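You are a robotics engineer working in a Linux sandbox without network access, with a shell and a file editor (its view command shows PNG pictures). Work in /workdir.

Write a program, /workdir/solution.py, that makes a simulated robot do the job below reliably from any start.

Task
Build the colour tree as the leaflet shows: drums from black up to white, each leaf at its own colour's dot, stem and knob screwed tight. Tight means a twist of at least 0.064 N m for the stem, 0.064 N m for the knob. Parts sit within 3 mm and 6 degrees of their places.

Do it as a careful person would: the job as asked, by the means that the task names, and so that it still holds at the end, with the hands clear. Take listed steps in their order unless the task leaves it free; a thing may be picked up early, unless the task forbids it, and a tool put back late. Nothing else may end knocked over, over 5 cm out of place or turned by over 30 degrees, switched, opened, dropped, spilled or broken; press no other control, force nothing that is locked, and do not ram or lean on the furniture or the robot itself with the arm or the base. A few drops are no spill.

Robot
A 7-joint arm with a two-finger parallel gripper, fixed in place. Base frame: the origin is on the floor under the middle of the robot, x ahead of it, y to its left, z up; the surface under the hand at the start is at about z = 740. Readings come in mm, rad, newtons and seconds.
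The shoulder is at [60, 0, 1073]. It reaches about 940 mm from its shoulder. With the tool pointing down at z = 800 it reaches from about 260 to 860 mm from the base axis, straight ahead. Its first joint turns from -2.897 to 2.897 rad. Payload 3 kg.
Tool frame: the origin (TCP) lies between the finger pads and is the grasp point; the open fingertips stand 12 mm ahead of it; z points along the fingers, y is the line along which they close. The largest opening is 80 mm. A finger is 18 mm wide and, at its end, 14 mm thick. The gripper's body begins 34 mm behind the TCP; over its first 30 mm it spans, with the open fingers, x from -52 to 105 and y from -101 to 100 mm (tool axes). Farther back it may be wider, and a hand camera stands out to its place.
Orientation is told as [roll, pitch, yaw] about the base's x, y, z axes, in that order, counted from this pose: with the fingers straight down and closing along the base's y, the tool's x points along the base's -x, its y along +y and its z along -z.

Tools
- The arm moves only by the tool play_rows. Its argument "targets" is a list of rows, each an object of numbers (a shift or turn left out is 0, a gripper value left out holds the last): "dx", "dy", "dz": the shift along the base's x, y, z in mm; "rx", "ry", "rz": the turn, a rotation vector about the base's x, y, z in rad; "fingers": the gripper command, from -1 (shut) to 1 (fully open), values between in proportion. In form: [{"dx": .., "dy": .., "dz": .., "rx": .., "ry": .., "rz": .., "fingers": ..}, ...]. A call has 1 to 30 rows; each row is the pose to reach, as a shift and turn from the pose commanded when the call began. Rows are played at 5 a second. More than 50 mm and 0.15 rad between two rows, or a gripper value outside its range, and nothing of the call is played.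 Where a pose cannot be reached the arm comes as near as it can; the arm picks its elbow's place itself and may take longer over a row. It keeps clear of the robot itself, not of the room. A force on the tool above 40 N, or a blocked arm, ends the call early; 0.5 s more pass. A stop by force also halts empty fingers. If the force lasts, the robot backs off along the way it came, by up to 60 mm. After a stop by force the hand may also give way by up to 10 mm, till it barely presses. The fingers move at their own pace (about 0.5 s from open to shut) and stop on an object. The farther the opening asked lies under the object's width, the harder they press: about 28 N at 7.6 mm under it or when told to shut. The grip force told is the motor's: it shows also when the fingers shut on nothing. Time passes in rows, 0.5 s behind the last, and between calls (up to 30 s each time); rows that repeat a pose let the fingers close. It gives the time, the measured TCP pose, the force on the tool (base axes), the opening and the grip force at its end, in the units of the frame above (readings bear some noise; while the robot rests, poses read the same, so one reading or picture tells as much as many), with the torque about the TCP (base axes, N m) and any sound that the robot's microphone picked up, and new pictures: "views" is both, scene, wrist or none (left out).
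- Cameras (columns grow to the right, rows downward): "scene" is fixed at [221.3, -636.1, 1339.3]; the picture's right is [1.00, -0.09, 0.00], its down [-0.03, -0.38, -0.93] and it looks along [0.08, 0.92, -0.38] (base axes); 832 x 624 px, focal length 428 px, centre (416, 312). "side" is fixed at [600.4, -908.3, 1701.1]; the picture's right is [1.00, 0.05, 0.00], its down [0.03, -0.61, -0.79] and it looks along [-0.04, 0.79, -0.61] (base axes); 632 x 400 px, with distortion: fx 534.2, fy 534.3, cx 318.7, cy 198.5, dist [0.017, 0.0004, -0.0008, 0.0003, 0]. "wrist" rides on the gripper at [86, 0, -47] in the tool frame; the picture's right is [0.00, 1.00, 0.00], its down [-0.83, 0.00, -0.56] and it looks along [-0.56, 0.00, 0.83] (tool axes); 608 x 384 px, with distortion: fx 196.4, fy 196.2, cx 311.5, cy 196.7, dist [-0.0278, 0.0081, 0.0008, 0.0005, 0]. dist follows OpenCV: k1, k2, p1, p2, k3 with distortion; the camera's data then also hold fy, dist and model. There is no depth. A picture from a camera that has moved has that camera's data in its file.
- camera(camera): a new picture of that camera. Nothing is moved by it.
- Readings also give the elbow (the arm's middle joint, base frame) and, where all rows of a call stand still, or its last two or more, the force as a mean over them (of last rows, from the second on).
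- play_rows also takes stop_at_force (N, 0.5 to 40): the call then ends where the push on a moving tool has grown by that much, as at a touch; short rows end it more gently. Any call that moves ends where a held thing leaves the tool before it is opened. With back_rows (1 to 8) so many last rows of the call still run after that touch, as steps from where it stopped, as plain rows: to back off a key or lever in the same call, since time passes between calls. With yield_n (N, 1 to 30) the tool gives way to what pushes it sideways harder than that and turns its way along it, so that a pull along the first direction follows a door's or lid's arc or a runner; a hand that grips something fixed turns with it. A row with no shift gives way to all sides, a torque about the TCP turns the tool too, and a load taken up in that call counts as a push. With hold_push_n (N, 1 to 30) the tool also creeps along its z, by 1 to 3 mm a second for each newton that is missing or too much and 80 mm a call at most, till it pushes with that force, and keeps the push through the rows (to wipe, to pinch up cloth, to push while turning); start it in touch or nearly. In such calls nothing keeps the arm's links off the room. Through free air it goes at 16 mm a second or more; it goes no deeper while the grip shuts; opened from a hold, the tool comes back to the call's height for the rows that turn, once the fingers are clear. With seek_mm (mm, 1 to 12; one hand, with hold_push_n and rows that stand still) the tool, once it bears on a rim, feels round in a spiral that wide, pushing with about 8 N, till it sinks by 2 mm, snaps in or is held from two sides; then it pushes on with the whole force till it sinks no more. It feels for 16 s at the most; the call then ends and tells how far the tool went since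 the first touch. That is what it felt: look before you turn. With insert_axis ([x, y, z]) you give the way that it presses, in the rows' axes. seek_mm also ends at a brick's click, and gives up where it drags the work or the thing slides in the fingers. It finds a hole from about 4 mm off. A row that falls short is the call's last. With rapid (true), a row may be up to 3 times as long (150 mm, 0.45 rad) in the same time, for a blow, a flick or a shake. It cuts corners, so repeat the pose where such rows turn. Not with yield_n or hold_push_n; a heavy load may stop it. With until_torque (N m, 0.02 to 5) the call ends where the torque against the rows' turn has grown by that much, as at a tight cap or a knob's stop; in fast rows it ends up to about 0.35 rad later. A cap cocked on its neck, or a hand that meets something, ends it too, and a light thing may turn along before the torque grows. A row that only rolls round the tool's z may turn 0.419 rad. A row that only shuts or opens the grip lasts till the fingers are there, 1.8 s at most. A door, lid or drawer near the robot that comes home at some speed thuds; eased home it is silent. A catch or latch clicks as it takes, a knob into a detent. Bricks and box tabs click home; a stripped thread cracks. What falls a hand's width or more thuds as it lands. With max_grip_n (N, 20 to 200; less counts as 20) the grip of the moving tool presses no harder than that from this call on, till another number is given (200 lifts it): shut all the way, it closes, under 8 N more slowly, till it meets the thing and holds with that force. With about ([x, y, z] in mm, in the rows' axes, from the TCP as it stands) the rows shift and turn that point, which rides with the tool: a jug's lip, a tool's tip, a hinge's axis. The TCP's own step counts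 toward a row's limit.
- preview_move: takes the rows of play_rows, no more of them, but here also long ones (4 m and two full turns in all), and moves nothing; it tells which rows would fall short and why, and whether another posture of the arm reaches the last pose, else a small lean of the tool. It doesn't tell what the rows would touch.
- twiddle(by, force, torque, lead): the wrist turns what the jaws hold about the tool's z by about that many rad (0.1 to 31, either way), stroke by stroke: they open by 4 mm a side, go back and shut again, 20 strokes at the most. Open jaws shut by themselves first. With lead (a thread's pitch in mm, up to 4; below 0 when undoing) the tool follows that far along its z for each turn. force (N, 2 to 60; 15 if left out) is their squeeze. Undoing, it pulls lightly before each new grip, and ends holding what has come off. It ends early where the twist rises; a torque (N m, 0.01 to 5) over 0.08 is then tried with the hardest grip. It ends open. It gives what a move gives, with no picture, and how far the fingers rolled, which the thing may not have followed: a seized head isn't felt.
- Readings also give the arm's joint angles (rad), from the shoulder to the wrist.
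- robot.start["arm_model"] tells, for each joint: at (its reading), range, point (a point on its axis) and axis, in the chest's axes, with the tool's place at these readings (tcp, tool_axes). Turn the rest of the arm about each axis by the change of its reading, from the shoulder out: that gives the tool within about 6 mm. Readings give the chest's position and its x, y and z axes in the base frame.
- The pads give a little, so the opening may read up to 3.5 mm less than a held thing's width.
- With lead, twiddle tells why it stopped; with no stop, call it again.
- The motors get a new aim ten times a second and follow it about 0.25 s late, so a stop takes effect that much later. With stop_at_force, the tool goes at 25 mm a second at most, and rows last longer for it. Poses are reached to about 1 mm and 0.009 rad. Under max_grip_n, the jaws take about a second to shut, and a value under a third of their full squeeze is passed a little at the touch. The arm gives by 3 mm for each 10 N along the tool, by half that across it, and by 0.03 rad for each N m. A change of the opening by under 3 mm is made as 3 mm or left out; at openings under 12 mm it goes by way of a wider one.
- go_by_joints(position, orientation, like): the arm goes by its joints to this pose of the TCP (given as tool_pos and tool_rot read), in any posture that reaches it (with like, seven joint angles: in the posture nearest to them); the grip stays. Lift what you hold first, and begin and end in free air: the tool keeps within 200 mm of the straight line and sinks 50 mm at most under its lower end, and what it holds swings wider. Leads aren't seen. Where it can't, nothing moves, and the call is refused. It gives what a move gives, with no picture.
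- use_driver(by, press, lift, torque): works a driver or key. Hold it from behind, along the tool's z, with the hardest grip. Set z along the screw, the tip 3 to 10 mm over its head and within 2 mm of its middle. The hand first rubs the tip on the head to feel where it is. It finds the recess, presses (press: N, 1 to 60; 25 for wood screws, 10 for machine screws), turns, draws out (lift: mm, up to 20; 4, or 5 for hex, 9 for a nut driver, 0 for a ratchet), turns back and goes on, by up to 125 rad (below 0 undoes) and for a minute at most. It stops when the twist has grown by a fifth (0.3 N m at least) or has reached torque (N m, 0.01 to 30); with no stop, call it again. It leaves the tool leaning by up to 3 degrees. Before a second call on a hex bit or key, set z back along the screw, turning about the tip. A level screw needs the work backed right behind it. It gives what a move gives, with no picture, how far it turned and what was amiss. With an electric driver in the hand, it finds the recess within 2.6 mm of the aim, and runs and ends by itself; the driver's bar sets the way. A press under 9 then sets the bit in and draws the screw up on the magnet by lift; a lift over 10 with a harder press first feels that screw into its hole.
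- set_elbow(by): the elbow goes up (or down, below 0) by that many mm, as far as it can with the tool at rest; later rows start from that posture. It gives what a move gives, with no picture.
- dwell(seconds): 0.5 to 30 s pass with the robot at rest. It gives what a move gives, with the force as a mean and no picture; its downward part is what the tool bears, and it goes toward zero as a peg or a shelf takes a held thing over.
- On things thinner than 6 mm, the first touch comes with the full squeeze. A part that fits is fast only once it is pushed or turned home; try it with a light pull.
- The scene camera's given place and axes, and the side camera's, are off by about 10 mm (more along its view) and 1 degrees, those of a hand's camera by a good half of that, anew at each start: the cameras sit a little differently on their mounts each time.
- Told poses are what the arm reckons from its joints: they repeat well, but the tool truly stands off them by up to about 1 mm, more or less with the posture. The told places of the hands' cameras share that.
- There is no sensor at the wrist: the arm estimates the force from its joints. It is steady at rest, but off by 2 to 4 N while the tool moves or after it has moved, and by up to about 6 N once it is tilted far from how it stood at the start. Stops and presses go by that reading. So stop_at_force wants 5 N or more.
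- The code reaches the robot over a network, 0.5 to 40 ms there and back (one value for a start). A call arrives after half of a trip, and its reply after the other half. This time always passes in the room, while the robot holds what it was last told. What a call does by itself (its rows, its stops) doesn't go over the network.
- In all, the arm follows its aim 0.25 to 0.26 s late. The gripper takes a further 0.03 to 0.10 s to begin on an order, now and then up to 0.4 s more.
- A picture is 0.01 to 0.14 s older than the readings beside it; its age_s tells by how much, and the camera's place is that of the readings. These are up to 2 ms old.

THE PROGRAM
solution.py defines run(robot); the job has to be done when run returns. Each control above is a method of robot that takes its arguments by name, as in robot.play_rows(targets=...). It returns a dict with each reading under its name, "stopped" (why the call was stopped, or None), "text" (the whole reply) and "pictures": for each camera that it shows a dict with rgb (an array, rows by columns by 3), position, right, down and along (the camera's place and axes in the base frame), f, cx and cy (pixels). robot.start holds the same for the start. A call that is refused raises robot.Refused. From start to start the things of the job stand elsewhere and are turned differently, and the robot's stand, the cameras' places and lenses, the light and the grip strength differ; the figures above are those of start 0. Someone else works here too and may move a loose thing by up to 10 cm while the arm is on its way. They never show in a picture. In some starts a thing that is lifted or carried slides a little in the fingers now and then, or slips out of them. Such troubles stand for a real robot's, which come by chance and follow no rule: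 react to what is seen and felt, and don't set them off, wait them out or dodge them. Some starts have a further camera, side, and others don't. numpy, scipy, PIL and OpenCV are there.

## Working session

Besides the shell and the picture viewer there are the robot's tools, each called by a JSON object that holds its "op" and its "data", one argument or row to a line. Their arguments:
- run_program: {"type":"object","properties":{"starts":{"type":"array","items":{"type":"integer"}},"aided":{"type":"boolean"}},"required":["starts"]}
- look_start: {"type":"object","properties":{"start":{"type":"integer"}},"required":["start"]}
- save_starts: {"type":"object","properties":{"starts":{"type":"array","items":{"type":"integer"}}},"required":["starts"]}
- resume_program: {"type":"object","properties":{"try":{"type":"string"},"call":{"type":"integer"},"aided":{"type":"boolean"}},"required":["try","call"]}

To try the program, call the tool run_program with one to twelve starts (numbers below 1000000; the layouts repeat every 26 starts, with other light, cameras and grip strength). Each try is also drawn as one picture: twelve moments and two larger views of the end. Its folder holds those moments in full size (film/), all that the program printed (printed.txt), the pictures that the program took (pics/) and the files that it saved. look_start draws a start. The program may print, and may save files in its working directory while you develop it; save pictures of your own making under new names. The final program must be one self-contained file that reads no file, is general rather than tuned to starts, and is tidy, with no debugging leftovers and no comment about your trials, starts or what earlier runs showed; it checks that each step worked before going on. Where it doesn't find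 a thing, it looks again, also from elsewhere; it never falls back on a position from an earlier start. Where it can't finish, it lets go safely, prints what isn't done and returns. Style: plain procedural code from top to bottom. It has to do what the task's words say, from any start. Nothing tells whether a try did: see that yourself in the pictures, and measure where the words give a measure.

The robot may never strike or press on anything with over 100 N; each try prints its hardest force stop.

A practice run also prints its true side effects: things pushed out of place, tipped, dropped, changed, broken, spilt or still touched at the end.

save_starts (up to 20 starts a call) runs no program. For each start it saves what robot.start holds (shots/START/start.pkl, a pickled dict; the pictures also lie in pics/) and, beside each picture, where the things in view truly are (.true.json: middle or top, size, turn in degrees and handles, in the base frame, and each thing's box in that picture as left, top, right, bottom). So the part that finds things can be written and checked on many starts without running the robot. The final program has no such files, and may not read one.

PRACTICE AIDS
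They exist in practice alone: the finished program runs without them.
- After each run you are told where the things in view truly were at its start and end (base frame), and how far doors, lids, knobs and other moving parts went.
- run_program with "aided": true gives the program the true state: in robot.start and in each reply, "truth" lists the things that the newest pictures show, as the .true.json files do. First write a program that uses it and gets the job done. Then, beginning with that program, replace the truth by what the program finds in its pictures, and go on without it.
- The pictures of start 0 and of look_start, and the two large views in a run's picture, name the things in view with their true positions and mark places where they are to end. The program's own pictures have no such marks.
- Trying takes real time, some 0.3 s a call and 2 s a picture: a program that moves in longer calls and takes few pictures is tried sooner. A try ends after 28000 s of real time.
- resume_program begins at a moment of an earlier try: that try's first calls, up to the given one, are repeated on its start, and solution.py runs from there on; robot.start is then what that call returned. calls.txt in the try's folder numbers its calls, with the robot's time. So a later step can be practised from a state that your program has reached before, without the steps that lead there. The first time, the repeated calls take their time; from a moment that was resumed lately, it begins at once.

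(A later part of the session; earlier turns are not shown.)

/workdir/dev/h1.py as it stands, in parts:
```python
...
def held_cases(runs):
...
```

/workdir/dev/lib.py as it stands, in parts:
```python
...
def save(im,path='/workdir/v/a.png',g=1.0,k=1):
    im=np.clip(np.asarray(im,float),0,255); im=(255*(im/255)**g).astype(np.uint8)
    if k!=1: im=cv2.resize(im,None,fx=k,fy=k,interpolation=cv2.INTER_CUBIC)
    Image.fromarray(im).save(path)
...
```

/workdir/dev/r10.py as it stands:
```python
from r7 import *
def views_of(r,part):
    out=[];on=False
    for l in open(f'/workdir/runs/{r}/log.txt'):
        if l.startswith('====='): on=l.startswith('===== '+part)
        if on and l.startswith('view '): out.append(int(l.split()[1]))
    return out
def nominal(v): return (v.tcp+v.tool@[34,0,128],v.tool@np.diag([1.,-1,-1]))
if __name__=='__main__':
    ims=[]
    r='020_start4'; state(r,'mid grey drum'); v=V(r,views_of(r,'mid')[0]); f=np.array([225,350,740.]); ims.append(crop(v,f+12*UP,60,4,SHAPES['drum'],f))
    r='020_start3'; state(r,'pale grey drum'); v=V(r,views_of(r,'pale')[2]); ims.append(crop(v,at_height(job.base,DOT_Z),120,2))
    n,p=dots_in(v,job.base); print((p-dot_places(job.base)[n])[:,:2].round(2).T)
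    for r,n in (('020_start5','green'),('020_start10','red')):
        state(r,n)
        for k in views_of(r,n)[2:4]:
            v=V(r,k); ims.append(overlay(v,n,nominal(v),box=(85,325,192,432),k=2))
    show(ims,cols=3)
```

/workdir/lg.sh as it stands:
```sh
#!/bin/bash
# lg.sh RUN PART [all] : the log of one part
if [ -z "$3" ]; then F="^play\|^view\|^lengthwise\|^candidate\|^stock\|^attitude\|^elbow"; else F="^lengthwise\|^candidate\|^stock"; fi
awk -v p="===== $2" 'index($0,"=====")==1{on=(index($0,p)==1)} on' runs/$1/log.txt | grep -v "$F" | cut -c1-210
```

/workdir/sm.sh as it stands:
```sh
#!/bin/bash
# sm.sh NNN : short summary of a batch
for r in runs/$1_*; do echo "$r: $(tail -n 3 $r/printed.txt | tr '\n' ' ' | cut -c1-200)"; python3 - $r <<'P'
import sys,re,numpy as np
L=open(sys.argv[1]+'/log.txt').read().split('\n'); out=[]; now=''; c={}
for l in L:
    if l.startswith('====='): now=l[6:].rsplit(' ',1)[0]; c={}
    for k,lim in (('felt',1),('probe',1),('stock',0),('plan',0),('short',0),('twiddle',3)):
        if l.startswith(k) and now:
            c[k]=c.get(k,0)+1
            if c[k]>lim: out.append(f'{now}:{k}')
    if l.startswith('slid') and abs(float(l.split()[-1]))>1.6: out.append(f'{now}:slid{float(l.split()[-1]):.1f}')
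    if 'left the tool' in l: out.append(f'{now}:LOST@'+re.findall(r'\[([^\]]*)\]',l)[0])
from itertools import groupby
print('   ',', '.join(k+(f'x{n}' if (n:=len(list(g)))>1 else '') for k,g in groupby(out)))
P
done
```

{"op": "run_program", "data": {
  "starts": [1,6,13,14,15,16,17,18,20,22,23,24],
  "aided": true
}}

```text
start 1: the program ran to its end; ended at 649 s after 284 calls; force stops 0; side effects: tree leaf4 is still touched; picture: runs/023_start1/film.png
truly, at the start (base frame, mm): red colour leaf middle [751.0, 128.0, 813.0], turned -120.0 degrees; orange colour leaf middle [463.0, 595.0, 813.0], turned -137.0 degrees; yellow colour leaf middle [816.0, 90.0, 813.0], turned -120.0 degrees; lime colour leaf middle [541.0, 512.0, 813.0], turned -137.0 degrees; green colour leaf middle [437.0, 623.0, 813.0], turned -137.0 degrees; teal colour leaf middle [788.0, 116.0, 813.0], turned -120.0 degrees; light blue colour leaf middle [515.0, 539.0, 813.0], turned -137.0 degrees; dark blue colour leaf middle [849.0, 70.0, 813.0], turned -120.0 degrees; purple colour leaf middle [718.0, 147.0, 813.0], turned -120.0 degrees; pink colour leaf middle [489.0, 567.0, 813.0], turned -137.0 degrees; black drum middle [670.0, 61.0, 752.0], turned -51.0 degrees; dark grey drum middle [416.0, 413.0, 752.0], turned -11.0 degrees; mid grey drum middle [295.0, 448.0, 752.0], turned 116.0 degrees; pale grey drum middle [589.0, 16.0, 752.0], turned 132.0 degrees; white drum middle [308.0, 307.0, 752.0], turned -84.0 degrees; crown disc middle [500.0, 154.0, 747.0], turned 136.0 degrees
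truly, at the end (base frame, mm): red colour leaf middle [751.0, 128.0, 813.0], turned -120.0 degrees; orange colour leaf middle [463.0, 595.0, 813.0], turned -137.0 degrees; yellow colour leaf middle [816.0, 90.0, 813.0], turned -120.0 degrees; lime colour leaf middle [541.0, 512.0, 813.0], turned -137.0 degrees; green colour leaf middle [669.0, 329.0, 851.0], turned 9.0 degrees; teal colour leaf middle [632.0, 353.0, 817.0], turned 45.0 degrees; light blue colour leaf middle [604.0, 374.0, 817.0], turned 81.0 degrees; dark blue colour leaf middle [849.0, 70.0, 813.0], turned -120.0 degrees; purple colour leaf middle [718.0, 147.0, 813.0], turned -120.0 degrees; pink colour leaf middle [489.0, 567.0, 813.0], turned -137.0 degrees; black drum middle [593.0, 311.0, 776.0], turned -14.0 degrees; dark grey drum middle [593.0, 311.0, 800.0], turned -33.0 degrees; mid grey drum middle [594.0, 310.0, 824.0], turned 78.0 degrees; pale grey drum middle [594.0, 311.0, 848.0], turned 158.0 degrees; white drum middle [594.0, 310.0, 872.0], turned -116.0 degrees; crown disc middle [500.0, 154.0, 747.0], turned 136.0 degrees
FAILED green 648.2

start 6: the program ran to its end; ended at 1178 s after 561 calls; force stops 0; side effects: none; picture: runs/023_start6/film.png
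truly, at the start (base frame, mm): red colour leaf middle [750.0, 237.0, 813.0], turned -123.0 degrees; orange colour leaf middle [406.0, 584.0, 813.0], turned -141.0 degrees; yellow colour leaf middle [814.0, 196.0, 813.0], turned -123.0 degrees; lime colour leaf middle [477.0, 495.0, 813.0], turned -141.0 degrees; green colour leaf middle [382.0, 613.0, 813.0], turned -141.0 degrees; teal colour leaf middle [787.0, 223.0, 813.0], turned -123.0 degrees; light blue colour leaf middle [454.0, 524.0, 813.0], turned -141.0 degrees; dark blue colour leaf middle [846.0, 175.0, 813.0], turned -123.0 degrees; purple colour leaf middle [718.0, 258.0, 813.0], turned -123.0 degrees; pink colour leaf middle [430.0, 554.0, 813.0], turned -141.0 degrees; black drum middle [624.0, 142.0, 752.0], turned 66.0 degrees; dark grey drum middle [255.0, 422.0, 752.0], turned 113.0 degrees; mid grey drum middle [163.0, 502.0, 752.0], turned -40.0 degrees; pale grey drum middle [471.0, 196.0, 752.0], turned -37.0 degrees; white drum middle [283.0, 493.0, 752.0], turned 105.0 degrees; crown disc middle [727.0, 95.0, 747.0], turned 176.0 degrees
truly, at the end (base frame, mm): red colour leaf middle [512.0, 302.0, 817.0], turned -135.0 degrees; orange colour leaf middle [548.0, 284.0, 817.0], turned -99.0 degrees; yellow colour leaf middle [586.0, 291.0, 817.0], turned -63.0 degrees; lime colour leaf middle [616.0, 318.0, 817.0], turned -27.0 degrees; green colour leaf middle [622.0, 357.0, 817.0], turned 9.0 degrees; teal colour leaf middle [599.0, 387.0, 817.0], turned 45.0 degrees; light blue colour leaf middle [566.0, 411.0, 817.0], turned 81.0 degrees; dark blue colour leaf middle [531.0, 406.0, 817.0], turned 117.0 degrees; purple colour leaf middle [501.0, 378.0, 817.0], turned 153.0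 degrees; pink colour leaf middle [494.0, 338.0, 817.0], turned -171.0 degrees; black drum middle [559.0, 348.0, 776.0], turned 88.0 degrees; dark grey drum middle [558.0, 348.0, 800.0], turned 93.0 degrees; mid grey drum middle [558.0, 348.0, 824.0], turned -82.0 degrees; pale grey drum middle [558.0, 348.0, 848.0], turned -28.0 degrees; white drum middle [558.0, 348.0, 871.0], turned 90.0 degrees; crown disc middle [558.0, 347.0, 890.0], turned -142.0 degrees
done

start 13: the program ran to its end; ended at 983 s after 437 calls; force stops 0; side effects: none; picture: runs/023_start13/film.png
truly, at the start (base frame, mm): red colour leaf middle [612.0, 340.0, 813.0], turned -123.0 degrees; orange colour leaf middle [235.0, 713.0, 813.0], turned -126.0 degrees; yellow colour leaf middle [676.0, 298.0, 813.0], turned -123.0 degrees; lime colour leaf middle [328.0, 646.0, 813.0], turned -126.0 degrees; green colour leaf middle [204.0, 735.0, 813.0], turned -126.0 degrees; teal colour leaf middle [649.0, 326.0, 813.0], turned -123.0 degrees; light blue colour leaf middle [297.0, 668.0, 813.0], turned -126.0 degrees; dark blue colour leaf middle [708.0, 277.0, 813.0], turned -123.0 degrees; purple colour leaf middle [581.0, 361.0, 813.0], turned -123.0 degrees; pink colour leaf middle [266.0, 691.0, 813.0], turned -126.0 degrees; black drum middle [464.0, 180.0, 752.0], turned -25.0 degrees; dark grey drum middle [207.0, 387.0, 752.0], turned 102.0 degrees; mid grey drum middle [111.0, 694.0, 752.0], turned 12.0 degrees; pale grey drum middle [464.0, 284.0, 752.0], turned -180.0 degrees; white drum middle [115.0, 474.0, 752.0], turned 101.0 degrees; crown disc middle [536.0, 110.0, 747.0], turned -123.0 degrees
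truly, at the end (base frame, mm): red colour leaf middle [337.0, 404.0, 817.0], turned -135.0 degrees; orange colour leaf middle [368.0, 389.0, 817.0], turned -99.0 degrees; yellow colour leaf middle [413.0, 396.0, 817.0], turned -63.0 degrees; lime colour leaf middle [440.0, 425.0, 817.0], turned -27.0 degrees; green colour leaf middle [445.0, 462.0, 817.0], turned 9.0 degrees; teal colour leaf middle [419.0, 494.0, 817.0], turned 45.0 degrees; light blue colour leaf middle [391.0, 515.0, 817.0], turned 81.0 degrees; dark blue colour leaf middle [349.0, 508.0, 817.0], turned 117.0 degrees; purple colour leaf middle [323.0, 482.0, 817.0], turned 153.0 degrees; pink colour leaf middle [318.0, 442.0, 817.0], turned -171.0 degrees; black drum middle [381.0, 452.0, 776.0], turned 7.0 degrees; dark grey drum middle [381.0, 452.0, 800.0], turned 87.0 degrees; mid grey drum middle [382.0, 452.0, 824.0], turned -50.0 degrees; pale grey drum middle [381.0, 452.0, 848.0], turned -161.0 degrees; white drum middle [381.0, 452.0, 871.0], turned 72.0 degrees; crown disc middle [382.0, 452.0, 890.0], turned -82.0 degrees
done

start 14: the program ran to its end; ended at 546 s after 260 calls; force stops 0; side effects: tree leaf5 is still touched; picture: runs/023_start14/film.png
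truly, at the start (base frame, mm): red colour leaf middle [765.0, 102.0, 813.0], turned -166.0 degrees; orange colour leaf middle [316.0, 432.0, 813.0], turned -108.0 degrees; yellow colour leaf middle [783.0, 28.0, 813.0], turned -166.0 degrees; lime colour leaf middle [424.0, 396.0, 813.0], turned -108.0 degrees; green colour leaf middle [280.0, 444.0, 813.0], turned -108.0 degrees; teal colour leaf middle [782.0, 67.0, 813.0], turned -166.0 degrees; light blue colour leaf middle [388.0, 408.0, 813.0], turned -108.0 degrees; dark blue colour leaf middle [792.0, -9.0, 813.0], turned -166.0 degrees; purple colour leaf middle [756.0, 139.0, 813.0], turned -166.0 degrees; pink colour leaf middle [352.0, 420.0, 813.0], turned -108.0 degrees; black drum middle [565.0, -49.0, 752.0], turned 136.0 degrees; dark grey drum middle [335.0, 257.0, 752.0], turned -37.0 degrees; mid grey drum middle [162.0, 424.0, 752.0], turned 113.0 degrees; pale grey drum middle [607.0, 46.0, 752.0], turned 142.0 degrees; white drum middle [252.0, 314.0, 752.0], turned 23.0 degrees; crown disc middle [675.0, -135.0, 747.0], turned 82.0 degrees
truly, at the end (base frame, mm): red colour leaf middle [765.0, 102.0, 813.0], turned -166.0 degrees; orange colour leaf middle [316.0, 432.0, 813.0], turned -109.0 degrees; yellow colour leaf middle [783.0, 28.0, 813.0], turned -166.0 degrees; lime colour leaf middle [424.0, 395.0, 813.0], turned -109.0 degrees; green colour leaf middle [280.0, 445.0, 813.0], turned -109.0 degrees; teal colour leaf middle [575.0, 287.0, 881.0], turned 44.0 degrees; light blue colour leaf middle [530.0, 305.0, 817.0], turned 81.0 degrees; dark blue colour leaf middle [792.0, -9.0, 813.0], turned -166.0 degrees; purple colour leaf middle [756.0, 139.0, 813.0], turned -166.0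 degrees; pink colour leaf middle [352.0, 420.0, 813.0], turned -109.0 degrees; black drum middle [523.0, 240.0, 776.0], turned 171.0 degrees; dark grey drum middle [523.0, 240.0, 800.0], turned -52.0 degrees; mid grey drum middle [523.0, 241.0, 824.0], turned 50.0 degrees; pale grey drum middle [523.0, 240.0, 848.0], turned 165.0 degrees; white drum middle [523.0, 240.0, 872.0], turned -10.0 degrees; crown disc middle [675.0, -135.0, 747.0], turned 82.0 degrees
FAILED teal 544.9

start 15: the program ran to its end; ended at 1052 s after 533 calls; force stops 0; side effects: none; picture: runs/023_start15/film.png
truly, at the start (base frame, mm): red colour leaf middle [789.0, 166.0, 813.0], turned -150.0 degrees; orange colour leaf middle [406.0, 519.0, 813.0], turned -142.0 degrees; yellow colour leaf middle [827.0, 100.0, 813.0], turned -150.0 degrees; lime colour leaf middle [477.0, 430.0, 813.0], turned -142.0 degrees; green colour leaf middle [383.0, 549.0, 813.0], turned -142.0 degrees; teal colour leaf middle [816.0, 137.0, 813.0], turned -150.0 degrees; light blue colour leaf middle [453.0, 460.0, 813.0], turned -142.0 degrees; dark blue colour leaf middle [846.0, 67.0, 813.0], turned -150.0 degrees; purple colour leaf middle [770.0, 198.0, 813.0], turned -150.0 degrees; pink colour leaf middle [430.0, 490.0, 813.0], turned -142.0 degrees; black drum middle [631.0, -23.0, 752.0], turned 20.0 degrees; dark grey drum middle [382.0, 318.0, 752.0], turned 127.0 degrees; mid grey drum middle [315.0, 448.0, 752.0], turned -139.0 degrees; pale grey drum middle [425.0, 153.0, 752.0], turned -11.0 degrees; white drum middle [291.0, 324.0, 752.0], turned 72.0 degrees; crown disc middle [716.0, -168.0, 747.0], turned 21.0 degrees
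truly, at the end (base frame, mm): red colour leaf middle [514.0, 227.0, 817.0], turned -135.0 degrees; orange colour leaf middle [432.0, 495.0, 770.0], turned -130.0 degrees; yellow colour leaf middle [589.0, 218.0, 817.0], turned -63.0 degrees; lime colour leaf middle [618.0, 248.0, 817.0], turned -27.0 degrees; green colour leaf middle [623.0, 285.0, 817.0], turned 9.0 degrees; teal colour leaf middle [599.0, 314.0, 817.0], turned 45.0 degrees; light blue colour leaf middle [569.0, 339.0, 817.0], turned 81.0 degrees; dark blue colour leaf middle [530.0, 333.0, 817.0], turned 117.0 degrees; purple colour leaf middle [500.0, 302.0, 817.0], turned 153.0 degrees; pink colour leaf middle [494.0, 266.0, 817.0], turned -171.0 degrees; black drum middle [559.0, 275.0, 776.0], turned 51.0 degrees; dark grey drum middle [559.0, 275.0, 800.0], turned 111.0 degrees; mid grey drum middle [559.0, 275.0, 824.0], turned -127.0 degrees; pale grey drum middle [558.0, 275.0, 848.0], turned -5.0 degrees; white drum middle [559.0, 275.0, 872.0], turned 46.0 degrees; crown disc middle [716.0, -168.0, 747.0], turned 21.0 degrees
the orange leaf could not be picked up
FAILED orange 1051.8

start 16: the program ran to its end; ended at 1059 s after 477 calls; force stops 0; side effects: none; picture: runs/023_start16/film.png
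truly, at the start (base frame, mm): red colour leaf middle [624.0, 195.0, 813.0], turned -131.0 degrees; orange colour leaf middle [328.0, 628.0, 813.0], turned -140.0 degrees; yellow colour leaf middle [682.0, 145.0, 813.0], turned -131.0 degrees; lime colour leaf middle [401.0, 541.0, 813.0], turned -140.0 degrees; green colour leaf middle [303.0, 657.0, 813.0], turned -140.0 degrees; teal colour leaf middle [659.0, 176.0, 813.0], turned -131.0 degrees; light blue colour leaf middle [377.0, 570.0, 813.0], turned -140.0 degrees; dark blue colour leaf middle [711.0, 120.0, 813.0], turned -131.0 degrees; purple colour leaf middle [595.0, 219.0, 813.0], turned -131.0 degrees; pink colour leaf middle [352.0, 599.0, 813.0], turned -140.0 degrees; black drum middle [542.0, 107.0, 752.0], turned 50.0 degrees; dark grey drum middle [239.0, 328.0, 752.0], turned -173.0 degrees; mid grey drum middle [251.0, 422.0, 752.0], turned -176.0 degrees; pale grey drum middle [480.0, 80.0, 752.0], turned 137.0 degrees; white drum middle [151.0, 415.0, 752.0], turned 78.0 degrees; crown disc middle [382.0, 188.0, 747.0], turned -157.0 degrees
truly, at the end (base frame, mm): red colour leaf middle [440.0, 300.0, 817.0], turned -135.0 degrees; orange colour leaf middle [476.0, 283.0, 817.0], turned -99.0 degrees; yellow colour leaf middle [515.0, 289.0, 817.0], turned -63.0 degrees; lime colour leaf middle [542.0, 314.0, 817.0], turned -27.0 degrees; green colour leaf middle [550.0, 356.0, 817.0], turned 9.0 degrees; teal colour leaf middle [523.0, 387.0, 817.0], turned 45.0 degrees; light blue colour leaf middle [493.0, 409.0, 817.0], turned 81.0 degrees; dark blue colour leaf middle [455.0, 402.0, 817.0], turned 117.0 degrees; purple colour leaf middle [429.0, 378.0, 817.0], turned 153.0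 degrees; pink colour leaf middle [423.0, 333.0, 817.0], turned -171.0 degrees; black drum middle [486.0, 346.0, 776.0], turned 71.0 degrees; dark grey drum middle [486.0, 346.0, 800.0], turned 159.0 degrees; mid grey drum middle [486.0, 346.0, 824.0], turned 152.0 degrees; pale grey drum middle [486.0, 346.0, 848.0], turned 161.0 degrees; white drum middle [486.0, 346.0, 871.0], turned 32.0 degrees; crown disc middle [486.0, 346.0, 890.0], turned 152.0 degrees
done

start 17: the program crashed; ended at 876 s after 479 calls; force stops 0; side effects: none; picture: runs/023_start17/film.png
truly, at the start (base frame, mm): red colour leaf middle [809.0, 52.0, 813.0], turned -105.0 degrees; orange colour leaf middle [410.0, 376.0, 813.0], turned -139.0 degrees; yellow colour leaf middle [882.0, 32.0, 813.0], turned -105.0 degrees; lime colour leaf middle [485.0, 291.0, 813.0], turned -139.0 degrees; green colour leaf middle [385.0, 405.0, 813.0], turned -139.0 degrees; teal colour leaf middle [848.0, 50.0, 813.0], turned -105.0 degrees; light blue colour leaf middle [460.0, 319.0, 813.0], turned -139.0 degrees; dark blue colour leaf middle [919.0, 22.0, 813.0], turned -105.0 degrees; purple colour leaf middle [772.0, 62.0, 813.0], turned -105.0 degrees; pink colour leaf middle [435.0, 348.0, 813.0], turned -139.0 degrees; black drum middle [621.0, -144.0, 752.0], turned 5.0 degrees; dark grey drum middle [410.0, 132.0, 752.0], turned -177.0 degrees; mid grey drum middle [215.0, 408.0, 752.0], turned 110.0 degrees; pale grey drum middle [558.0, -35.0, 752.0], turned 66.0 degrees; white drum middle [371.0, 220.0, 752.0], turned -102.0 degrees; crown disc middle [690.0, -35.0, 747.0], turned 126.0 degrees
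truly, at the end (base frame, mm): red colour leaf middle [546.0, 125.0, 817.0], turned -136.0 degrees; orange colour leaf middle [581.0, 105.0, 817.0], turned -100.0 degrees; yellow colour leaf middle [622.0, 110.0, 817.0], turned -64.0 degrees; lime colour leaf middle [650.0, 137.0, 817.0], turned -28.0 degrees; green colour leaf middle [658.0, 178.0, 817.0], turned 8.0 degrees; teal colour leaf middle [632.0, 210.0, 817.0], turned 44.0 degrees; light blue colour leaf middle [607.0, 232.0, 817.0], turned 80.0 degrees; dark blue colour leaf middle [563.0, 225.0, 817.0], turned 116.0 degrees; purple colour leaf middle [537.0, 199.0, 817.0], turned 152.0 degrees; pink colour leaf middle [530.0, 160.0, 817.0], turned -172.0 degrees; black drum middle [593.0, 169.0, 776.0], turned 38.0 degrees; dark grey drum middle [593.0, 169.0, 800.0], turned -179.0 degrees; mid grey drum middle [594.0, 169.0, 824.0], turned 60.0 degrees; pale grey drum middle [593.0, 168.0, 848.0], turned 86.0 degrees; white drum middle [593.0, 169.0, 872.0], turned -120.0 degrees; crown disc middle [691.0, -33.0, 747.0], turned 121.0 degrees
Traceback (most recent call last):
  File "solution.py", line 1399, in run
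    try: ok = step()
              ~~~~^^
  File "solution.py", line 1112, in fit_crown
    pick_round('crown')
    ~~~~~~~~~~^^^^^^^^^
  File "solution.py", line 989, in pick_round
    take_stock()
    ~~~~~~~~~~^^
  File "solution.py", line 935, in take_stock
    leaves = find_leaves(views, [name for name in LEAVES if name not in job.done])
  File "solution.py", line 692, in find_leaves
    volumes = colour_volume(views, grid - np.array([2, 30])[:, None, None, None] * UP, names).mean(1)
              ~~~~~~~~~~~~~^^^^^^^^^^^^^^^^^^^^^^^^^^^^^^^^^^^^^^^^^^^^^^^^^^^^^^^^^^^^^^^^^^
  File "solution.py", line 643, in colour_volume
    total += [likeness(name, hue, saturation) * seen for name in names]
ValueError: operands could not be broadcast together with shapes (0,2,281,281) (0,) (0,2,281,281)

start 18: the program ran to its end; ended at 988 s after 443 calls; force stops 0; side effects: none; picture: runs/023_start18/film.png
truly, at the start (base frame, mm): red colour leaf middle [734.0, 78.0, 813.0], turned -141.0 degrees; orange colour leaf middle [451.0, 506.0, 813.0], turned -139.0 degrees; yellow colour leaf middle [782.0, 20.0, 813.0], turned -141.0 degrees; lime colour leaf middle [526.0, 420.0, 813.0], turned -139.0 degrees; green colour leaf middle [426.0, 534.0, 813.0], turned -139.0 degrees; teal colour leaf middle [765.0, 54.0, 813.0], turned -141.0 degrees; light blue colour leaf middle [501.0, 449.0, 813.0], turned -139.0 degrees; dark blue colour leaf middle [807.0, -10.0, 813.0], turned -141.0 degrees; purple colour leaf middle [710.0, 108.0, 813.0], turned -141.0 degrees; pink colour leaf middle [476.0, 477.0, 813.0], turned -139.0 degrees; black drum middle [634.0, -22.0, 752.0], turned -178.0 degrees; dark grey drum middle [437.0, 184.0,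 752.0], turned 38.0 degrees; mid grey drum middle [352.0, 388.0, 752.0], turned -153.0 degrees; pale grey drum middle [557.0, 20.0, 752.0], turned 19.0 degrees; white drum middle [426.0, 331.0, 752.0], turned -78.0 degrees; crown disc middle [719.0, -106.0, 747.0], turned 27.0 degrees
truly, at the end (base frame, mm): red colour leaf middle [545.0, 196.0, 817.0], turned -135.0 degrees; orange colour leaf middle [586.0, 176.0, 817.0], turned -99.0 degrees; yellow colour leaf middle [620.0, 181.0, 817.0], turned -63.0 degrees; lime colour leaf middle [651.0, 208.0, 817.0], turned -27.0 degrees; green colour leaf middle [658.0, 250.0, 817.0], turned 9.0 degrees; teal colour leaf middle [636.0, 278.0, 817.0], turned 45.0 degrees; light blue colour leaf middle [607.0, 303.0, 817.0], turned 81.0 degrees; dark blue colour leaf middle [564.0, 298.0, 817.0], turned 117.0 degrees; purple colour leaf middle [538.0, 272.0, 817.0], turned 153.0 degrees; pink colour leaf middle [529.0, 230.0, 817.0], turned -171.0 degrees; black drum middle [593.0, 240.0, 776.0], turned -152.0 degrees; dark grey drum middle [594.0, 240.0, 800.0], turned 37.0 degrees; mid grey drum middle [594.0, 240.0, 824.0], turned 178.0 degrees; pale grey drum middle [594.0, 240.0, 848.0], turned 41.0 degrees; white drum middle [594.0, 240.0, 871.0], turned -95.0 degrees; crown disc middle [594.0, 240.0, 890.0], turned 8.0 degrees
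done

start 20: the program ran to its end; ended at 1170 s after 540 calls; force stops 0; side effects: none; picture: runs/023_start20/film.png
truly, at the start (base frame, mm): red colour leaf middle [833.0, 143.0, 813.0], turned -126.0 degrees; orange colour leaf middle [485.0, 470.0, 813.0], turned -167.0 degrees; yellow colour leaf middle [894.0, 98.0, 813.0], turned -126.0 degrees; lime colour leaf middle [511.0, 359.0, 813.0], turned -167.0 degrees; green colour leaf middle [477.0, 507.0, 813.0], turned -167.0 degrees; teal colour leaf middle [869.0, 127.0, 813.0], turned -126.0 degrees; light blue colour leaf middle [502.0, 396.0, 813.0], turned -167.0 degrees; dark blue colour leaf middle [925.0, 76.0, 813.0], turned -126.0 degrees; purple colour leaf middle [802.0, 165.0, 813.0], turned -126.0 degrees; pink colour leaf middle [494.0, 433.0, 813.0], turned -167.0 degrees; black drum middle [720.0, 24.0, 752.0], turned -7.0 degrees; dark grey drum middle [515.0, 82.0, 752.0], turned 115.0 degrees; mid grey drum middle [342.0, 374.0, 752.0], turned 33.0 degrees; pale grey drum middle [611.0, 4.0, 752.0], turned 62.0 degrees; white drum middle [457.0, 269.0, 752.0], turned -97.0 degrees; crown disc middle [829.0, -80.0, 747.0], turned -147.0 degrees
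truly, at the end (base frame, mm): red colour leaf middle [581.0, 161.0, 817.0], turned -135.0 degrees; orange colour leaf middle [622.0, 140.0, 817.0], turned -99.0 degrees; yellow colour leaf middle [659.0, 146.0, 817.0], turned -63.0 degrees; lime colour leaf middle [687.0, 175.0, 817.0], turned -27.0 degrees; green colour leaf middle [693.0, 212.0, 817.0], turned 9.0 degrees; teal colour leaf middle [669.0, 245.0, 817.0], turned 45.0 degrees; light blue colour leaf middle [637.0, 269.0, 817.0], turned 81.0 degrees; dark blue colour leaf middle [600.0, 263.0, 817.0], turned 117.0 degrees; purple colour leaf middle [571.0, 234.0, 817.0], turned 153.0 degrees; pink colour leaf middle [564.0, 198.0, 817.0], turned -171.0 degrees; black drum middle [629.0, 204.0, 776.0], turned 10.0 degrees; dark grey drum middle [629.0, 204.0, 800.0], turned 118.0 degrees; mid grey drum middle [629.0, 205.0, 824.0], turned -2.0 degrees; pale grey drum middle [629.0, 205.0, 848.0], turned 86.0 degrees; white drum middle [629.0, 204.0, 871.0], turned -112.0 degrees; crown disc middle [629.0, 204.0, 890.0], turned -122.0 degrees
done

start 22: the program ran to its end; ended at 1013 s after 463 calls; force stops 0; side effects: none; picture: runs/023_start22/film.png
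truly, at the start (base frame, mm): red colour leaf middle [674.0, 231.0, 813.0], turned -106.0 degrees; orange colour leaf middle [329.0, 562.0, 813.0], turned -141.0 degrees; yellow colour leaf middle [747.0, 209.0, 813.0], turned -106.0 degrees; lime colour leaf middle [400.0, 473.0, 813.0], turned -141.0 degrees; green colour leaf middle [306.0, 591.0, 813.0], turned -141.0 degrees; teal colour leaf middle [713.0, 228.0, 813.0], turned -106.0 degrees; light blue colour leaf middle [377.0, 502.0, 813.0], turned -141.0 degrees; dark blue colour leaf middle [784.0, 198.0, 813.0], turned -106.0 degrees; purple colour leaf middle [638.0, 241.0, 813.0], turned -106.0 degrees; pink colour leaf middle [353.0, 532.0, 813.0], turned -141.0 degrees; black drum middle [622.0, 54.0, 752.0], turned 26.0 degrees; dark grey drum middle [313.0, 440.0, 752.0], turned -41.0 degrees; mid grey drum middle [248.0, 412.0, 752.0], turned 32.0 degrees; pale grey drum middle [527.0, 181.0, 752.0], turned -149.0 degrees; white drum middle [172.0, 446.0, 752.0], turned -72.0 degrees; crown disc middle [743.0, -65.0, 747.0], turned -164.0 degrees
truly, at the end (base frame, mm): red colour leaf middle [441.0, 300.0, 817.0], turned -135.0 degrees; orange colour leaf middle [474.0, 282.0, 817.0], turned -99.0 degrees; yellow colour leaf middle [514.0, 286.0, 817.0], turned -63.0 degrees; lime colour leaf middle [545.0, 317.0, 817.0], turned -27.0 degrees; green colour leaf middle [551.0, 356.0, 817.0], turned 9.0 degrees; teal colour leaf middle [525.0, 388.0, 817.0], turned 45.0 degrees; light blue colour leaf middle [497.0, 409.0, 817.0], turned 81.0 degrees; dark blue colour leaf middle [461.0, 405.0, 817.0], turned 117.0 degrees; purple colour leaf middle [430.0, 375.0, 817.0], turned 153.0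 degrees; pink colour leaf middle [423.0, 339.0, 817.0], turned -171.0 degrees; black drum middle [487.0, 346.0, 776.0], turned 61.0 degrees; dark grey drum middle [488.0, 345.0, 800.0], turned -31.0 degrees; mid grey drum middle [487.0, 346.0, 824.0], turned 4.0 degrees; pale grey drum middle [487.0, 346.0, 848.0], turned -140.0 degrees; white drum middle [488.0, 346.0, 871.0], turned -109.0 degrees; crown disc middle [488.0, 346.0, 890.0], turned -179.0 degrees
done

start 23: the program ran to its end; ended at 1103 s after 521 calls; force stops 0; side effects: none; picture: runs/023_start23/film.png
truly, at the start (base frame, mm): red colour leaf middle [800.0, 225.0, 813.0], turned -115.0 degrees; orange colour leaf middle [422.0, 583.0, 813.0], turned -119.0 degrees; yellow colour leaf middle [869.0, 193.0, 813.0], turned -115.0 degrees; lime colour leaf middle [521.0, 527.0, 813.0], turned -119.0 degrees; green colour leaf middle [389.0, 602.0, 813.0], turned -119.0 degrees; teal colour leaf middle [838.0, 217.0, 813.0], turned -115.0 degrees; light blue colour leaf middle [488.0, 546.0, 813.0], turned -119.0 degrees; dark blue colour leaf middle [903.0, 177.0, 813.0], turned -115.0 degrees; purple colour leaf middle [765.0, 241.0, 813.0], turned -115.0 degrees; pink colour leaf middle [455.0, 565.0, 813.0], turned -119.0 degrees; black drum middle [696.0, 23.0, 752.0], turned -147.0 degrees; dark grey drum middle [380.0, 265.0, 752.0], turned 45.0 degrees; mid grey drum middle [329.0, 422.0, 752.0], turned -158.0 degrees; pale grey drum middle [622.0, 85.0, 752.0], turned 81.0 degrees; white drum middle [252.0, 456.0, 752.0], turned 40.0 degrees; crown disc middle [755.0, -47.0, 747.0], turned 15.0 degrees
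truly, at the end (base frame, mm): red colour leaf middle [549.0, 263.0, 817.0], turned -135.0 degrees; orange colour leaf middle [583.0, 247.0, 817.0], turned -99.0 degrees; yellow colour leaf middle [622.0, 254.0, 817.0], turned -63.0 degrees; lime colour leaf middle [652.0, 281.0, 817.0], turned -27.0 degrees; green colour leaf middle [658.0, 318.0, 817.0], turned 9.0 degrees; teal colour leaf middle [633.0, 351.0, 817.0], turned 45.0 degrees; light blue colour leaf middle [601.0, 376.0, 817.0], turned 81.0 degrees; dark blue colour leaf middle [564.0, 369.0, 817.0], turned 117.0 degrees; purple colour leaf middle [534.0, 338.0, 817.0], turned 153.0 degrees; pink colour leaf middle [529.0, 301.0, 817.0], turned -171.0 degrees; black drum middle [593.0, 311.0, 776.0], turned -117.0 degrees; dark grey drum middle [594.0, 311.0, 800.0], turned 36.0 degrees; mid grey drum middle [594.0, 311.0, 824.0], turned 173.0 degrees; pale grey drum middle [593.0, 311.0, 848.0], turned 101.0 degrees; white drum middle [594.0, 311.0, 871.0], turned 4.0 degrees; crown disc middle [594.0, 311.0, 890.0], turned 34.0 degrees
done

start 24: the program crashed; ended at 1031 s after 560 calls; force stops 0; side effects: none; picture: runs/023_start24/film.png
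truly, at the start (base frame, mm): red colour leaf middle [831.0, 118.0, 813.0], turned -117.0 degrees; orange colour leaf middle [505.0, 492.0, 813.0], turned -135.0 degrees; yellow colour leaf middle [898.0, 84.0, 813.0], turned -117.0 degrees; lime colour leaf middle [586.0, 411.0, 813.0], turned -135.0 degrees; green colour leaf middle [478.0, 519.0, 813.0], turned -135.0 degrees; teal colour leaf middle [868.0, 109.0, 813.0], turned -117.0 degrees; light blue colour leaf middle [559.0, 438.0, 813.0], turned -135.0 degrees; dark blue colour leaf middle [932.0, 66.0, 813.0], turned -117.0 degrees; purple colour leaf middle [797.0, 136.0, 813.0], turned -117.0 degrees; pink colour leaf middle [532.0, 465.0, 813.0], turned -135.0 degrees; black drum middle [629.0, 42.0, 752.0], turned 69.0 degrees; dark grey drum middle [427.0, 253.0, 752.0], turned 5.0 degrees; mid grey drum middle [274.0, 357.0, 752.0], turned -97.0 degrees; pale grey drum middle [713.0, 5.0, 752.0], turned 85.0 degrees; white drum middle [418.0, 356.0, 752.0], turned 60.0 degrees; crown disc middle [875.0, -130.0, 747.0], turned 146.0 degrees
truly, at the end (base frame, mm): red colour leaf middle [618.0, 196.0, 817.0], turned -135.0 degrees; orange colour leaf middle [656.0, 177.0, 817.0], turned -99.0 degrees; yellow colour leaf middle [694.0, 182.0, 817.0], turned -63.0 degrees; lime colour leaf middle [722.0, 210.0, 817.0], turned -27.0 degrees; green colour leaf middle [728.0, 251.0, 817.0], turned 9.0 degrees; teal colour leaf middle [702.0, 281.0, 817.0], turned 45.0 degrees; light blue colour leaf middle [675.0, 304.0, 817.0], turned 81.0 degrees; dark blue colour leaf middle [633.0, 295.0, 817.0], turned 117.0 degrees; purple colour leaf middle [607.0, 270.0, 817.0], turned 153.0 degrees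; pink colour leaf middle [601.0, 230.0, 817.0], turned -171.0 degrees; black drum middle [664.0, 240.0, 776.0], turned 88.0 degrees; dark grey drum middle [664.0, 240.0, 800.0], turned -8.0 degrees; mid grey drum middle [665.0, 241.0, 824.0], turned -134.0 degrees; pale grey drum middle [665.0, 240.0, 848.0], turned 106.0 degrees; white drum middle [664.0, 240.0, 871.0], turned 37.0 degrees; crown disc middle [664.0, 241.0, 890.0], turned 82.0 degrees
Traceback (most recent call last):
  File "solution.py", line 1399, in run
    try: ok = step()
              ~~~~^^
  File "solution.py", line 1117, in fit_knob
    pick_round('knob')
    ~~~~~~~~~~^^^^^^^^
  File "solution.py", line 989, in pick_round
    take_stock()
    ~~~~~~~~~~^^
  File "solution.py", line 935, in take_stock
    leaves = find_leaves(views, [name for name in LEAVES if name not in job.done])
  File "solution.py", line 692, in find_leaves
    volumes = colour_volume(views, grid - np.array([2, 30])[:, None, None, None] * UP, names).mean(1)
              ~~~~~~~~~~~~~^^^^^^^^^^^^^^^^^^^^^^^^^^^^^^^^^^^^^^^^^^^^^^^^^^^^^^^^^^^^^^^^^^
  File "solution.py", line 643, in colour_volume
    total += [likeness(name, hue, saturation) * seen for name in names]
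ValueError: operands could not be broadcast together with shapes (0,2,281,281) (0,) (0,2,281,281)
```

```bash
cd /workdir && ./sm.sh 023; ./lg.sh 023_start1 green | head -50
```

```text
runs/023_start1: FAILED green 648.2 
    stem:felt, mid grey drum:stock, light blue:slid5.2, teal:slid2.2, green:slid7.5, green:probe
runs/023_start13: done 
    pink:LOST@271.2 698.3 902. , pink:slid6.5, crown:felt
runs/023_start14: FAILED teal 544.9 
    black drum:felt, teal:probex4
runs/023_start15: the orange leaf could not be picked up FAILED orange 1051.8 
    light blue:slid7.4, light blue:probe, dark blue:plan, dark blue:slid6.9, orange:stockx5
runs/023_start16: done 
    green:stock, green:probe
runs/023_start17:   File "solution.py", line 643, in colour_volume     total += [likeness(name, hue, saturation) * seen for name in names] ValueError: operands could not be broadcast together with shapes (0,2,281,281) 
    mid grey drum:felt, white drum:felt, teal:plan, pink:slid2.7, red:plan, crown:LOST@688.8 -33.5 955.5
runs/023_start18: done 
    black drum:felt, white drum:felt
runs/023_start20: done 
    mid grey drum:felt, pale grey drum:stock, teal:plan, red:plan, crown:felt, knob:felt
runs/023_start22: done 
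    light blue:probe, teal:probex2
runs/023_start23: done 
    teal:plan, red:plan
runs/023_start24:   File "solution.py", line 643, in colour_volume     total += [likeness(name, hue, saturation) * seen for name in names] ValueError: operands could not be broadcast together with shapes (0,2,281,281) 
    stem:felt, teal:plan, teal:probex2, yellow:stock, red:plan
runs/023_start6: done 
    stem:feltx4, dark grey drum:LOST@253.2 421.6 926.4, dark grey drum:stock, light blue:slid4.9, dark blue:plan, lime:probe, yellow:slid4.1, yellow:slid6.2, yellow:probe, red:plan, knob:felt
===== green 586.4
true green [437.0, 623.0, 813.0] [ 29.   -0.8 168.1] tilt 0 yaw -137.0 [746.0, 879.0]
leaf green [466.626 652.069  -2.386] [ 3.03   2.328 -6.295] 0.658 green
true green [672.0, 346.0, 972.0] [ 32.7  -0.2 132.3] tilt 1 yaw 9.0 [905.0, 1039.0]
base [593.015 311.016   0.158] [-0.273 -0.151 -0.001] 8 7 0.173
in hand green [ 34.123  -0.19  128.331] 0.468
end green 0.0 0.967
swing green -0.006 False
slid green 7.482
swing green -0.04 True
probe green 0.791 [-0.1, -0.8, 0.4]
true green [675.0, 345.0, 975.0] [ 33.8  -0.  136.4] tilt 3 yaw 9.0 [906.0, 1044.0]
base [593.024 310.964   0.159] [ 0.009 -0.052  0.001] 10 8 0.613
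in hand green [ 29.96   -0.14  137.031] 0.464
end green 12.25 0.809
swing green 0.144 True
slid green 0.398
probe green 0.771 [1.3, 0.8, 0.2]
true green [671.0, 345.0, 975.0] [ 40.1  -1.2 135.6] tilt 1 yaw 9.0 [908.0, 1043.0]
base [593.233 311.097   0.158] [ 0.21   0.133 -0.   ] 9 7 0.466
in hand green [ 48.841  -2.73  131.74 ] 0.518
end green -1.75 1.311
swing green -0.02 False
true green [669.0, 329.0, 851.0] [ 40.9  -0.1 140.1] tilt 7 yaw 9.0 [780.0, 922.0]
```

```bash
cd /workdir && ./lg.sh 023_start14 teal | head -50; ./lg.sh 023_start15 orange all | head -40
```

```text
===== teal 434.1
true teal [782.0, 67.0, 813.0] [ 32.3   3.6 168.6] tilt 0 yaw -166.0 [746.0, 879.0]
leaf teal [817.835  74.634  -2.917] [ 3.962  1.346 -6.316] 0.578 teal
true teal [782.0, 67.0, 813.0] [ 37.    0.9 168.4] tilt 0 yaw -166.0 [746.0, 879.0]
leaf teal [817.444  74.546  -2.917] [-0.39  -0.088  0.   ] 0.638 teal
true teal [566.0, 310.0, 977.0] [ 35.3   0.2 127.3] tilt 1 yaw 44.0 [910.0, 1043.0]
base [524.197 240.682   0.144] [0.277 0.272 0.   ] 9 9 0.134
in hand teal [ 33.192   2.72  128.234] 0.534
end teal 2.75 2.113
swing teal 0.018 False
slid teal -0.084
probe teal -0.298 [-0.3, -0.4, 1.6]
true teal [564.0, 312.0, 976.0] [ 35.4   0.4 127.5] tilt 1 yaw 44.0 [909.0, 1043.0]
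base [523.999 240.688   0.144] [-0.198  0.006 -0.   ] 10 9 0.354
in hand teal [ 33.18   -2.81  128.151] 0.333
end teal 3.25 1.192
swing teal 0.022 False
slid teal 0.186
probe teal -0.1 [0.1, -1.3, 1.5]
true teal [568.0, 309.0, 976.0] [ 35.8   0.2 128.1] tilt 1 yaw 44.0 [909.0, 1043.0]
base [524.026 240.894   0.144] [ 0.027  0.206 -0.   ] 9 9 0.146
in hand teal [ 33.207  -3.09  128.334] 0.335
end teal 3.25 0.98
swing teal 0.022 False
slid teal 0.05
probe teal -0.229 [0.3, -1.1, 0.6]
true teal [568.0, 309.0, 976.0] [ 36.   -0.6 128. ] tilt 0 yaw 44.0 [909.0, 1043.0]
base [524.095 240.469   0.144] [ 0.07  -0.425  0.   ] 9 9 0.144
in hand teal [ 33.214  -3.97  128.383] 0.347
end teal 3.25 1.154
swing teal 0.022 False
slid teal 0.095
probe teal 0.127 [0.1, -1.3, 1.2]
true teal [569.0, 308.0, 976.0] [ 36.2   0.2 128. ] tilt 0 yaw 45.0 [909.0, 1043.0]
base [523.771 240.82    0.144] [-0.324  0.351 -0.   ] 9 9 0.119
in hand teal [ 33.228  -3.26  128.477] 0.352
end teal 3.0 0.792
swing teal 0.02 False
slid teal -0.006
probe teal -0.069 [0.3, -1.9, 2.5]
true teal [575.0, 287.0, 881.0] [ 36.1  -0.5 127.6] tilt 0 yaw 44.0 [814.0, 948.0]
===== orange 799.5
play [411.1 526.4 954.8] [ 0.677  0.003 -0.002] err [ 0.342  1.036 -0.2  ] F [-0.2, -1.7, -0.1] 13.3  t 801.5 q3 0.26
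play [411.3 524.8 914.6] [0.677 0.    0.005] err [ 0.542 -0.564 -0.4  ] F [-0.1, 0.3, -0.3] 30.2  t 802.6 q3 0.253
view 56
true orange [406.0, 519.0, 813.0] [ 33.3  -1.7 168.1] tilt 0 yaw -142.0 [746.0, 879.0]
leaf orange [439.957 547.767  -2.475] [ 2.737  1.056 -6.295] 0.481 orange
play [413.2 526.7 896.7] [ 0.668 -0.002  0.005] err [-0.045 -0.032  0.7  ] F [-0.6, -0.3, 0.2] 20.5  t 804.0 q3 0.244
play [413.6 526.8 874. ] [ 0.668 -0.002  0.005] err [0.355 0.068 0.   ] F [1.1, 0.2, 2.1] 20.5  t 806.0 q3 0.236
play [413.3 526.5 901.8] [ 0.668  0.    -0.002] err [ 0.055 -0.232 -0.2  ] F [0.2, 0.5, -2.3] 2.9  t 808.4 q3 0.244
play [ 413.5  526.8 1016.8] [ 0.668  0.001 -0.002] err [0.2 0.3 0. ] F [2.3, 0.1, 0.1] 2.9  t 810.2 q3 0.274
play [413.3 527.1 954.9] [ 0.668 -0.002 -0.002] err [ 0.055  0.368 -0.1  ] F [0.2, 0.4, 0.6] 2.9  t 811.1 q3 0.265
play [412.9 526.4 915.1] [ 0.668  0.    -0.002] err [-0.345 -0.332  0.1  ] F [1.1, -0.1, -0.2] 29.9  t 812.2 q3 0.255
view 57
true orange [432.0, 495.0, 770.0] [ 30.  -36.2 211.7] tilt 90 yaw -130.0 [768.0, 772.0]
leaf orange [433.249 544.002  -2.475] [-6.709 -3.765  0.   ] 0.264 orange
play [ 412.8  525.8 1075.3] [ 0.668  0.    -0.002] err [-0.1 -0.6  0.3] F [0.4, 0.1, -0.7] 29.9  t 813.7 q3 0.291
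play [ 444.8  212.7 1074.9] [0.511 0.12  0.007] err [-0.053 -0.579 -0.1  ] F [1.0, -0.9, 0.0] 29.9  t 815.6 q3 0.017
play [ 445.4  213.6 1074.5] [ 0.504  0.115 -0.002] err [ 0.547  0.321 -0.5  ] F [-0.3, -0.6, 0.9] 79.6  t 816.8 q3 0.021
view 58
true orange [432.0, 495.0, 770.0] [-132.8  253.5  354.2] tilt 90 yaw -130.0 [768.0, 772.0]
play [ 294.8  372.  1074.8] [1.007 0.125 0.   ] err [-0.689  0.321 -0.2  ] F [-0.8, -1.0, 0.5] 79.6  t 818.5 q3 0.267
play [ 295.6  371.5 1074.9] [ 1.005  0.124 -0.   ] err [ 0.111 -0.179 -0.1  ] F [-0.9, -0.9, 0.6] 79.6  t 819.6 q3 0.267
view 59
true orange [432.0, 495.0, 770.0] [-188.2  -48.9  347.1] tilt 90 yaw -130.0 [768.0, 772.0]
play [ 119.3  516.7 1075.1] [ 1.454  0.117 -0.002] err [-0.237  0.12   0.1  ] F [0.9, -2.1, -0.2] 79.6  t 821.6 q3 0.529
elbow [ 0.925 -0.021  0.529  2.056  0.01   1.22  -0.005] [ 0.925 -0.017  0.529  2.054  0.007  1.223 -0.003] [ 119.7  516.8 1075. ] [ 1.454  0.119 -0.002] 823.0
play [ 119.7  516.8 1075. ] [ 1.454  0.119 -0.002] err [0.163 0.22  0.   ] F [0.5, -1.2, 0.0] 79.6  t 824.2 q3 0.529
view 60
true orange [432.0, 495.0, 770.0] [ -25.3 -312.1  368.2] tilt 90 yaw -130.0 [768.0, 772.0]
play [ 356.2  623.3 1076.1] [1.129 0.121 0.002] err [-0.658  0.423  1.1  ] F [1.1, -0.9, 0.3] 79.6  t 826.7 q3 0.368
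play [ 355.9  622.9 1086.5] [1.129 0.121 0.002] err [-0.3   -0.4   -0.125] F [-1.7, -0.3, -1.3] 79.6  t 828.4 q3 0.368
elbow [ 0.869  0.572  0.368  1.255 -0.187  1.47   0.094] [ 1.103  0.545  0.033  1.232 -0.012  1.485  0.003] [ 355.6  623.  1086.7] [1.131 0.12  0.005] 829.6
play [ 357.3  622.2 1074.4] [ 1.129  0.12  -0.003] err [ 0.442 -0.677 -0.6  ] F [-0.4, 0.5, 2.3] 79.6  t 831.0 q3 0.033
view 61
true orange [432.0, 495.0, 770.0] [  71.5 -121.   379. ] tilt 90 yaw -130.0 [768.0, 772.0]
play [ 537.6  498.8 1074.8] [ 0.803  0.121 -0.003] err [-0.124  0.925 -0.2  ] F [0.4, -1.3, 2.0] 79.6  t 833.5 q3 -0.072
play [ 537.9  497.6 1075. ] [ 0.803  0.121 -0.003] err [ 0.176 -0.275  0.   ] F [-0.6, -0.5, -0.2] 79.6  t 835.6 q3 -0.072
view 62
true orange [432.0, 495.0, 770.0] [ 63.6  75.3 378.1] tilt 90 yaw -130.0 [768.0, 772.0]
play [ 735.5  140.5 1075.1] [ 0.204  0.119 -0.002] err [ 0.096 -0.67   0.1  ] F [-0.6, -0.4, -0.2] 79.6  t 838.5 q3 -0.312
```

```bash
cd /workdir && cat > dev/hv.py <<'E'
from h1 import *
# hv.py run:name[:k] ...  crops of held-leaf views
ims=[]
for a in sys.argv[1:]:
    r,n=a.split(':')[:2]
    for rr,k,m,q,tilt in held_cases([r]):
        if m==n:
            v=V(r,k); ims.append(cv2.resize((255*(v.rgb[70:330,251:371]/255)**0.7).astype(np.uint8),None,fx=2.4,fy=2.4,interpolation=cv2.INTER_CUBIC))
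save(np.concatenate(ims[:6],1))
E
cd dev && python3 hv.py 023_start1:green 023_start14:teal; cd ..; grep -h "^play" runs/023_*/log.txt | sed 's/.*F \[[^]]*\] //' | awk '{print $1}' | awk '$1<12' | sort -n | uniq -c | awk '{printf "%s:%s ",$2,$1}'; echo; grep -h "^held" runs/023_*/log.txt | awk '{print $2,$NF}' | sed 's/^\(black\|dark\|mid\|pale\|white\)/drum/' | sort | uniq -c | awk '{printf "%s:%s ",$2,$3}'
```

```text
0.0:5 2.9:7 3.0:14 3.1:173 3.2:375 3.3:358 3.4:313 3.5:260 3.6:217 3.7:23 3.8:42 3.9:7 11.2:10 11.4:20 11.5:72 11.6:22 11.7:12 
crown:26.2 crown:26.9 crown:27.0 crown:27.1 crown:27.3 crown:27.4 drum:37.6 drum:37.8 drum:38.1 drum:38.2 drum:38.3 drum:38.4 drum:38.5 drum:38.6 drum:38.8 drum:38.9 drum:39.1 drum:39.2 drum:39.3 drum:39.4 drum:39.5 drum:39.6 drum:39.7 drum:39.8 knob:28.5 knob:28.6 knob:28.7 knob:28.9 knob:29.0 knob:29.1 knob:29.4 stem:11.2 stem:11.4 stem:11.5 stem:11.6 stem:11.7 
```

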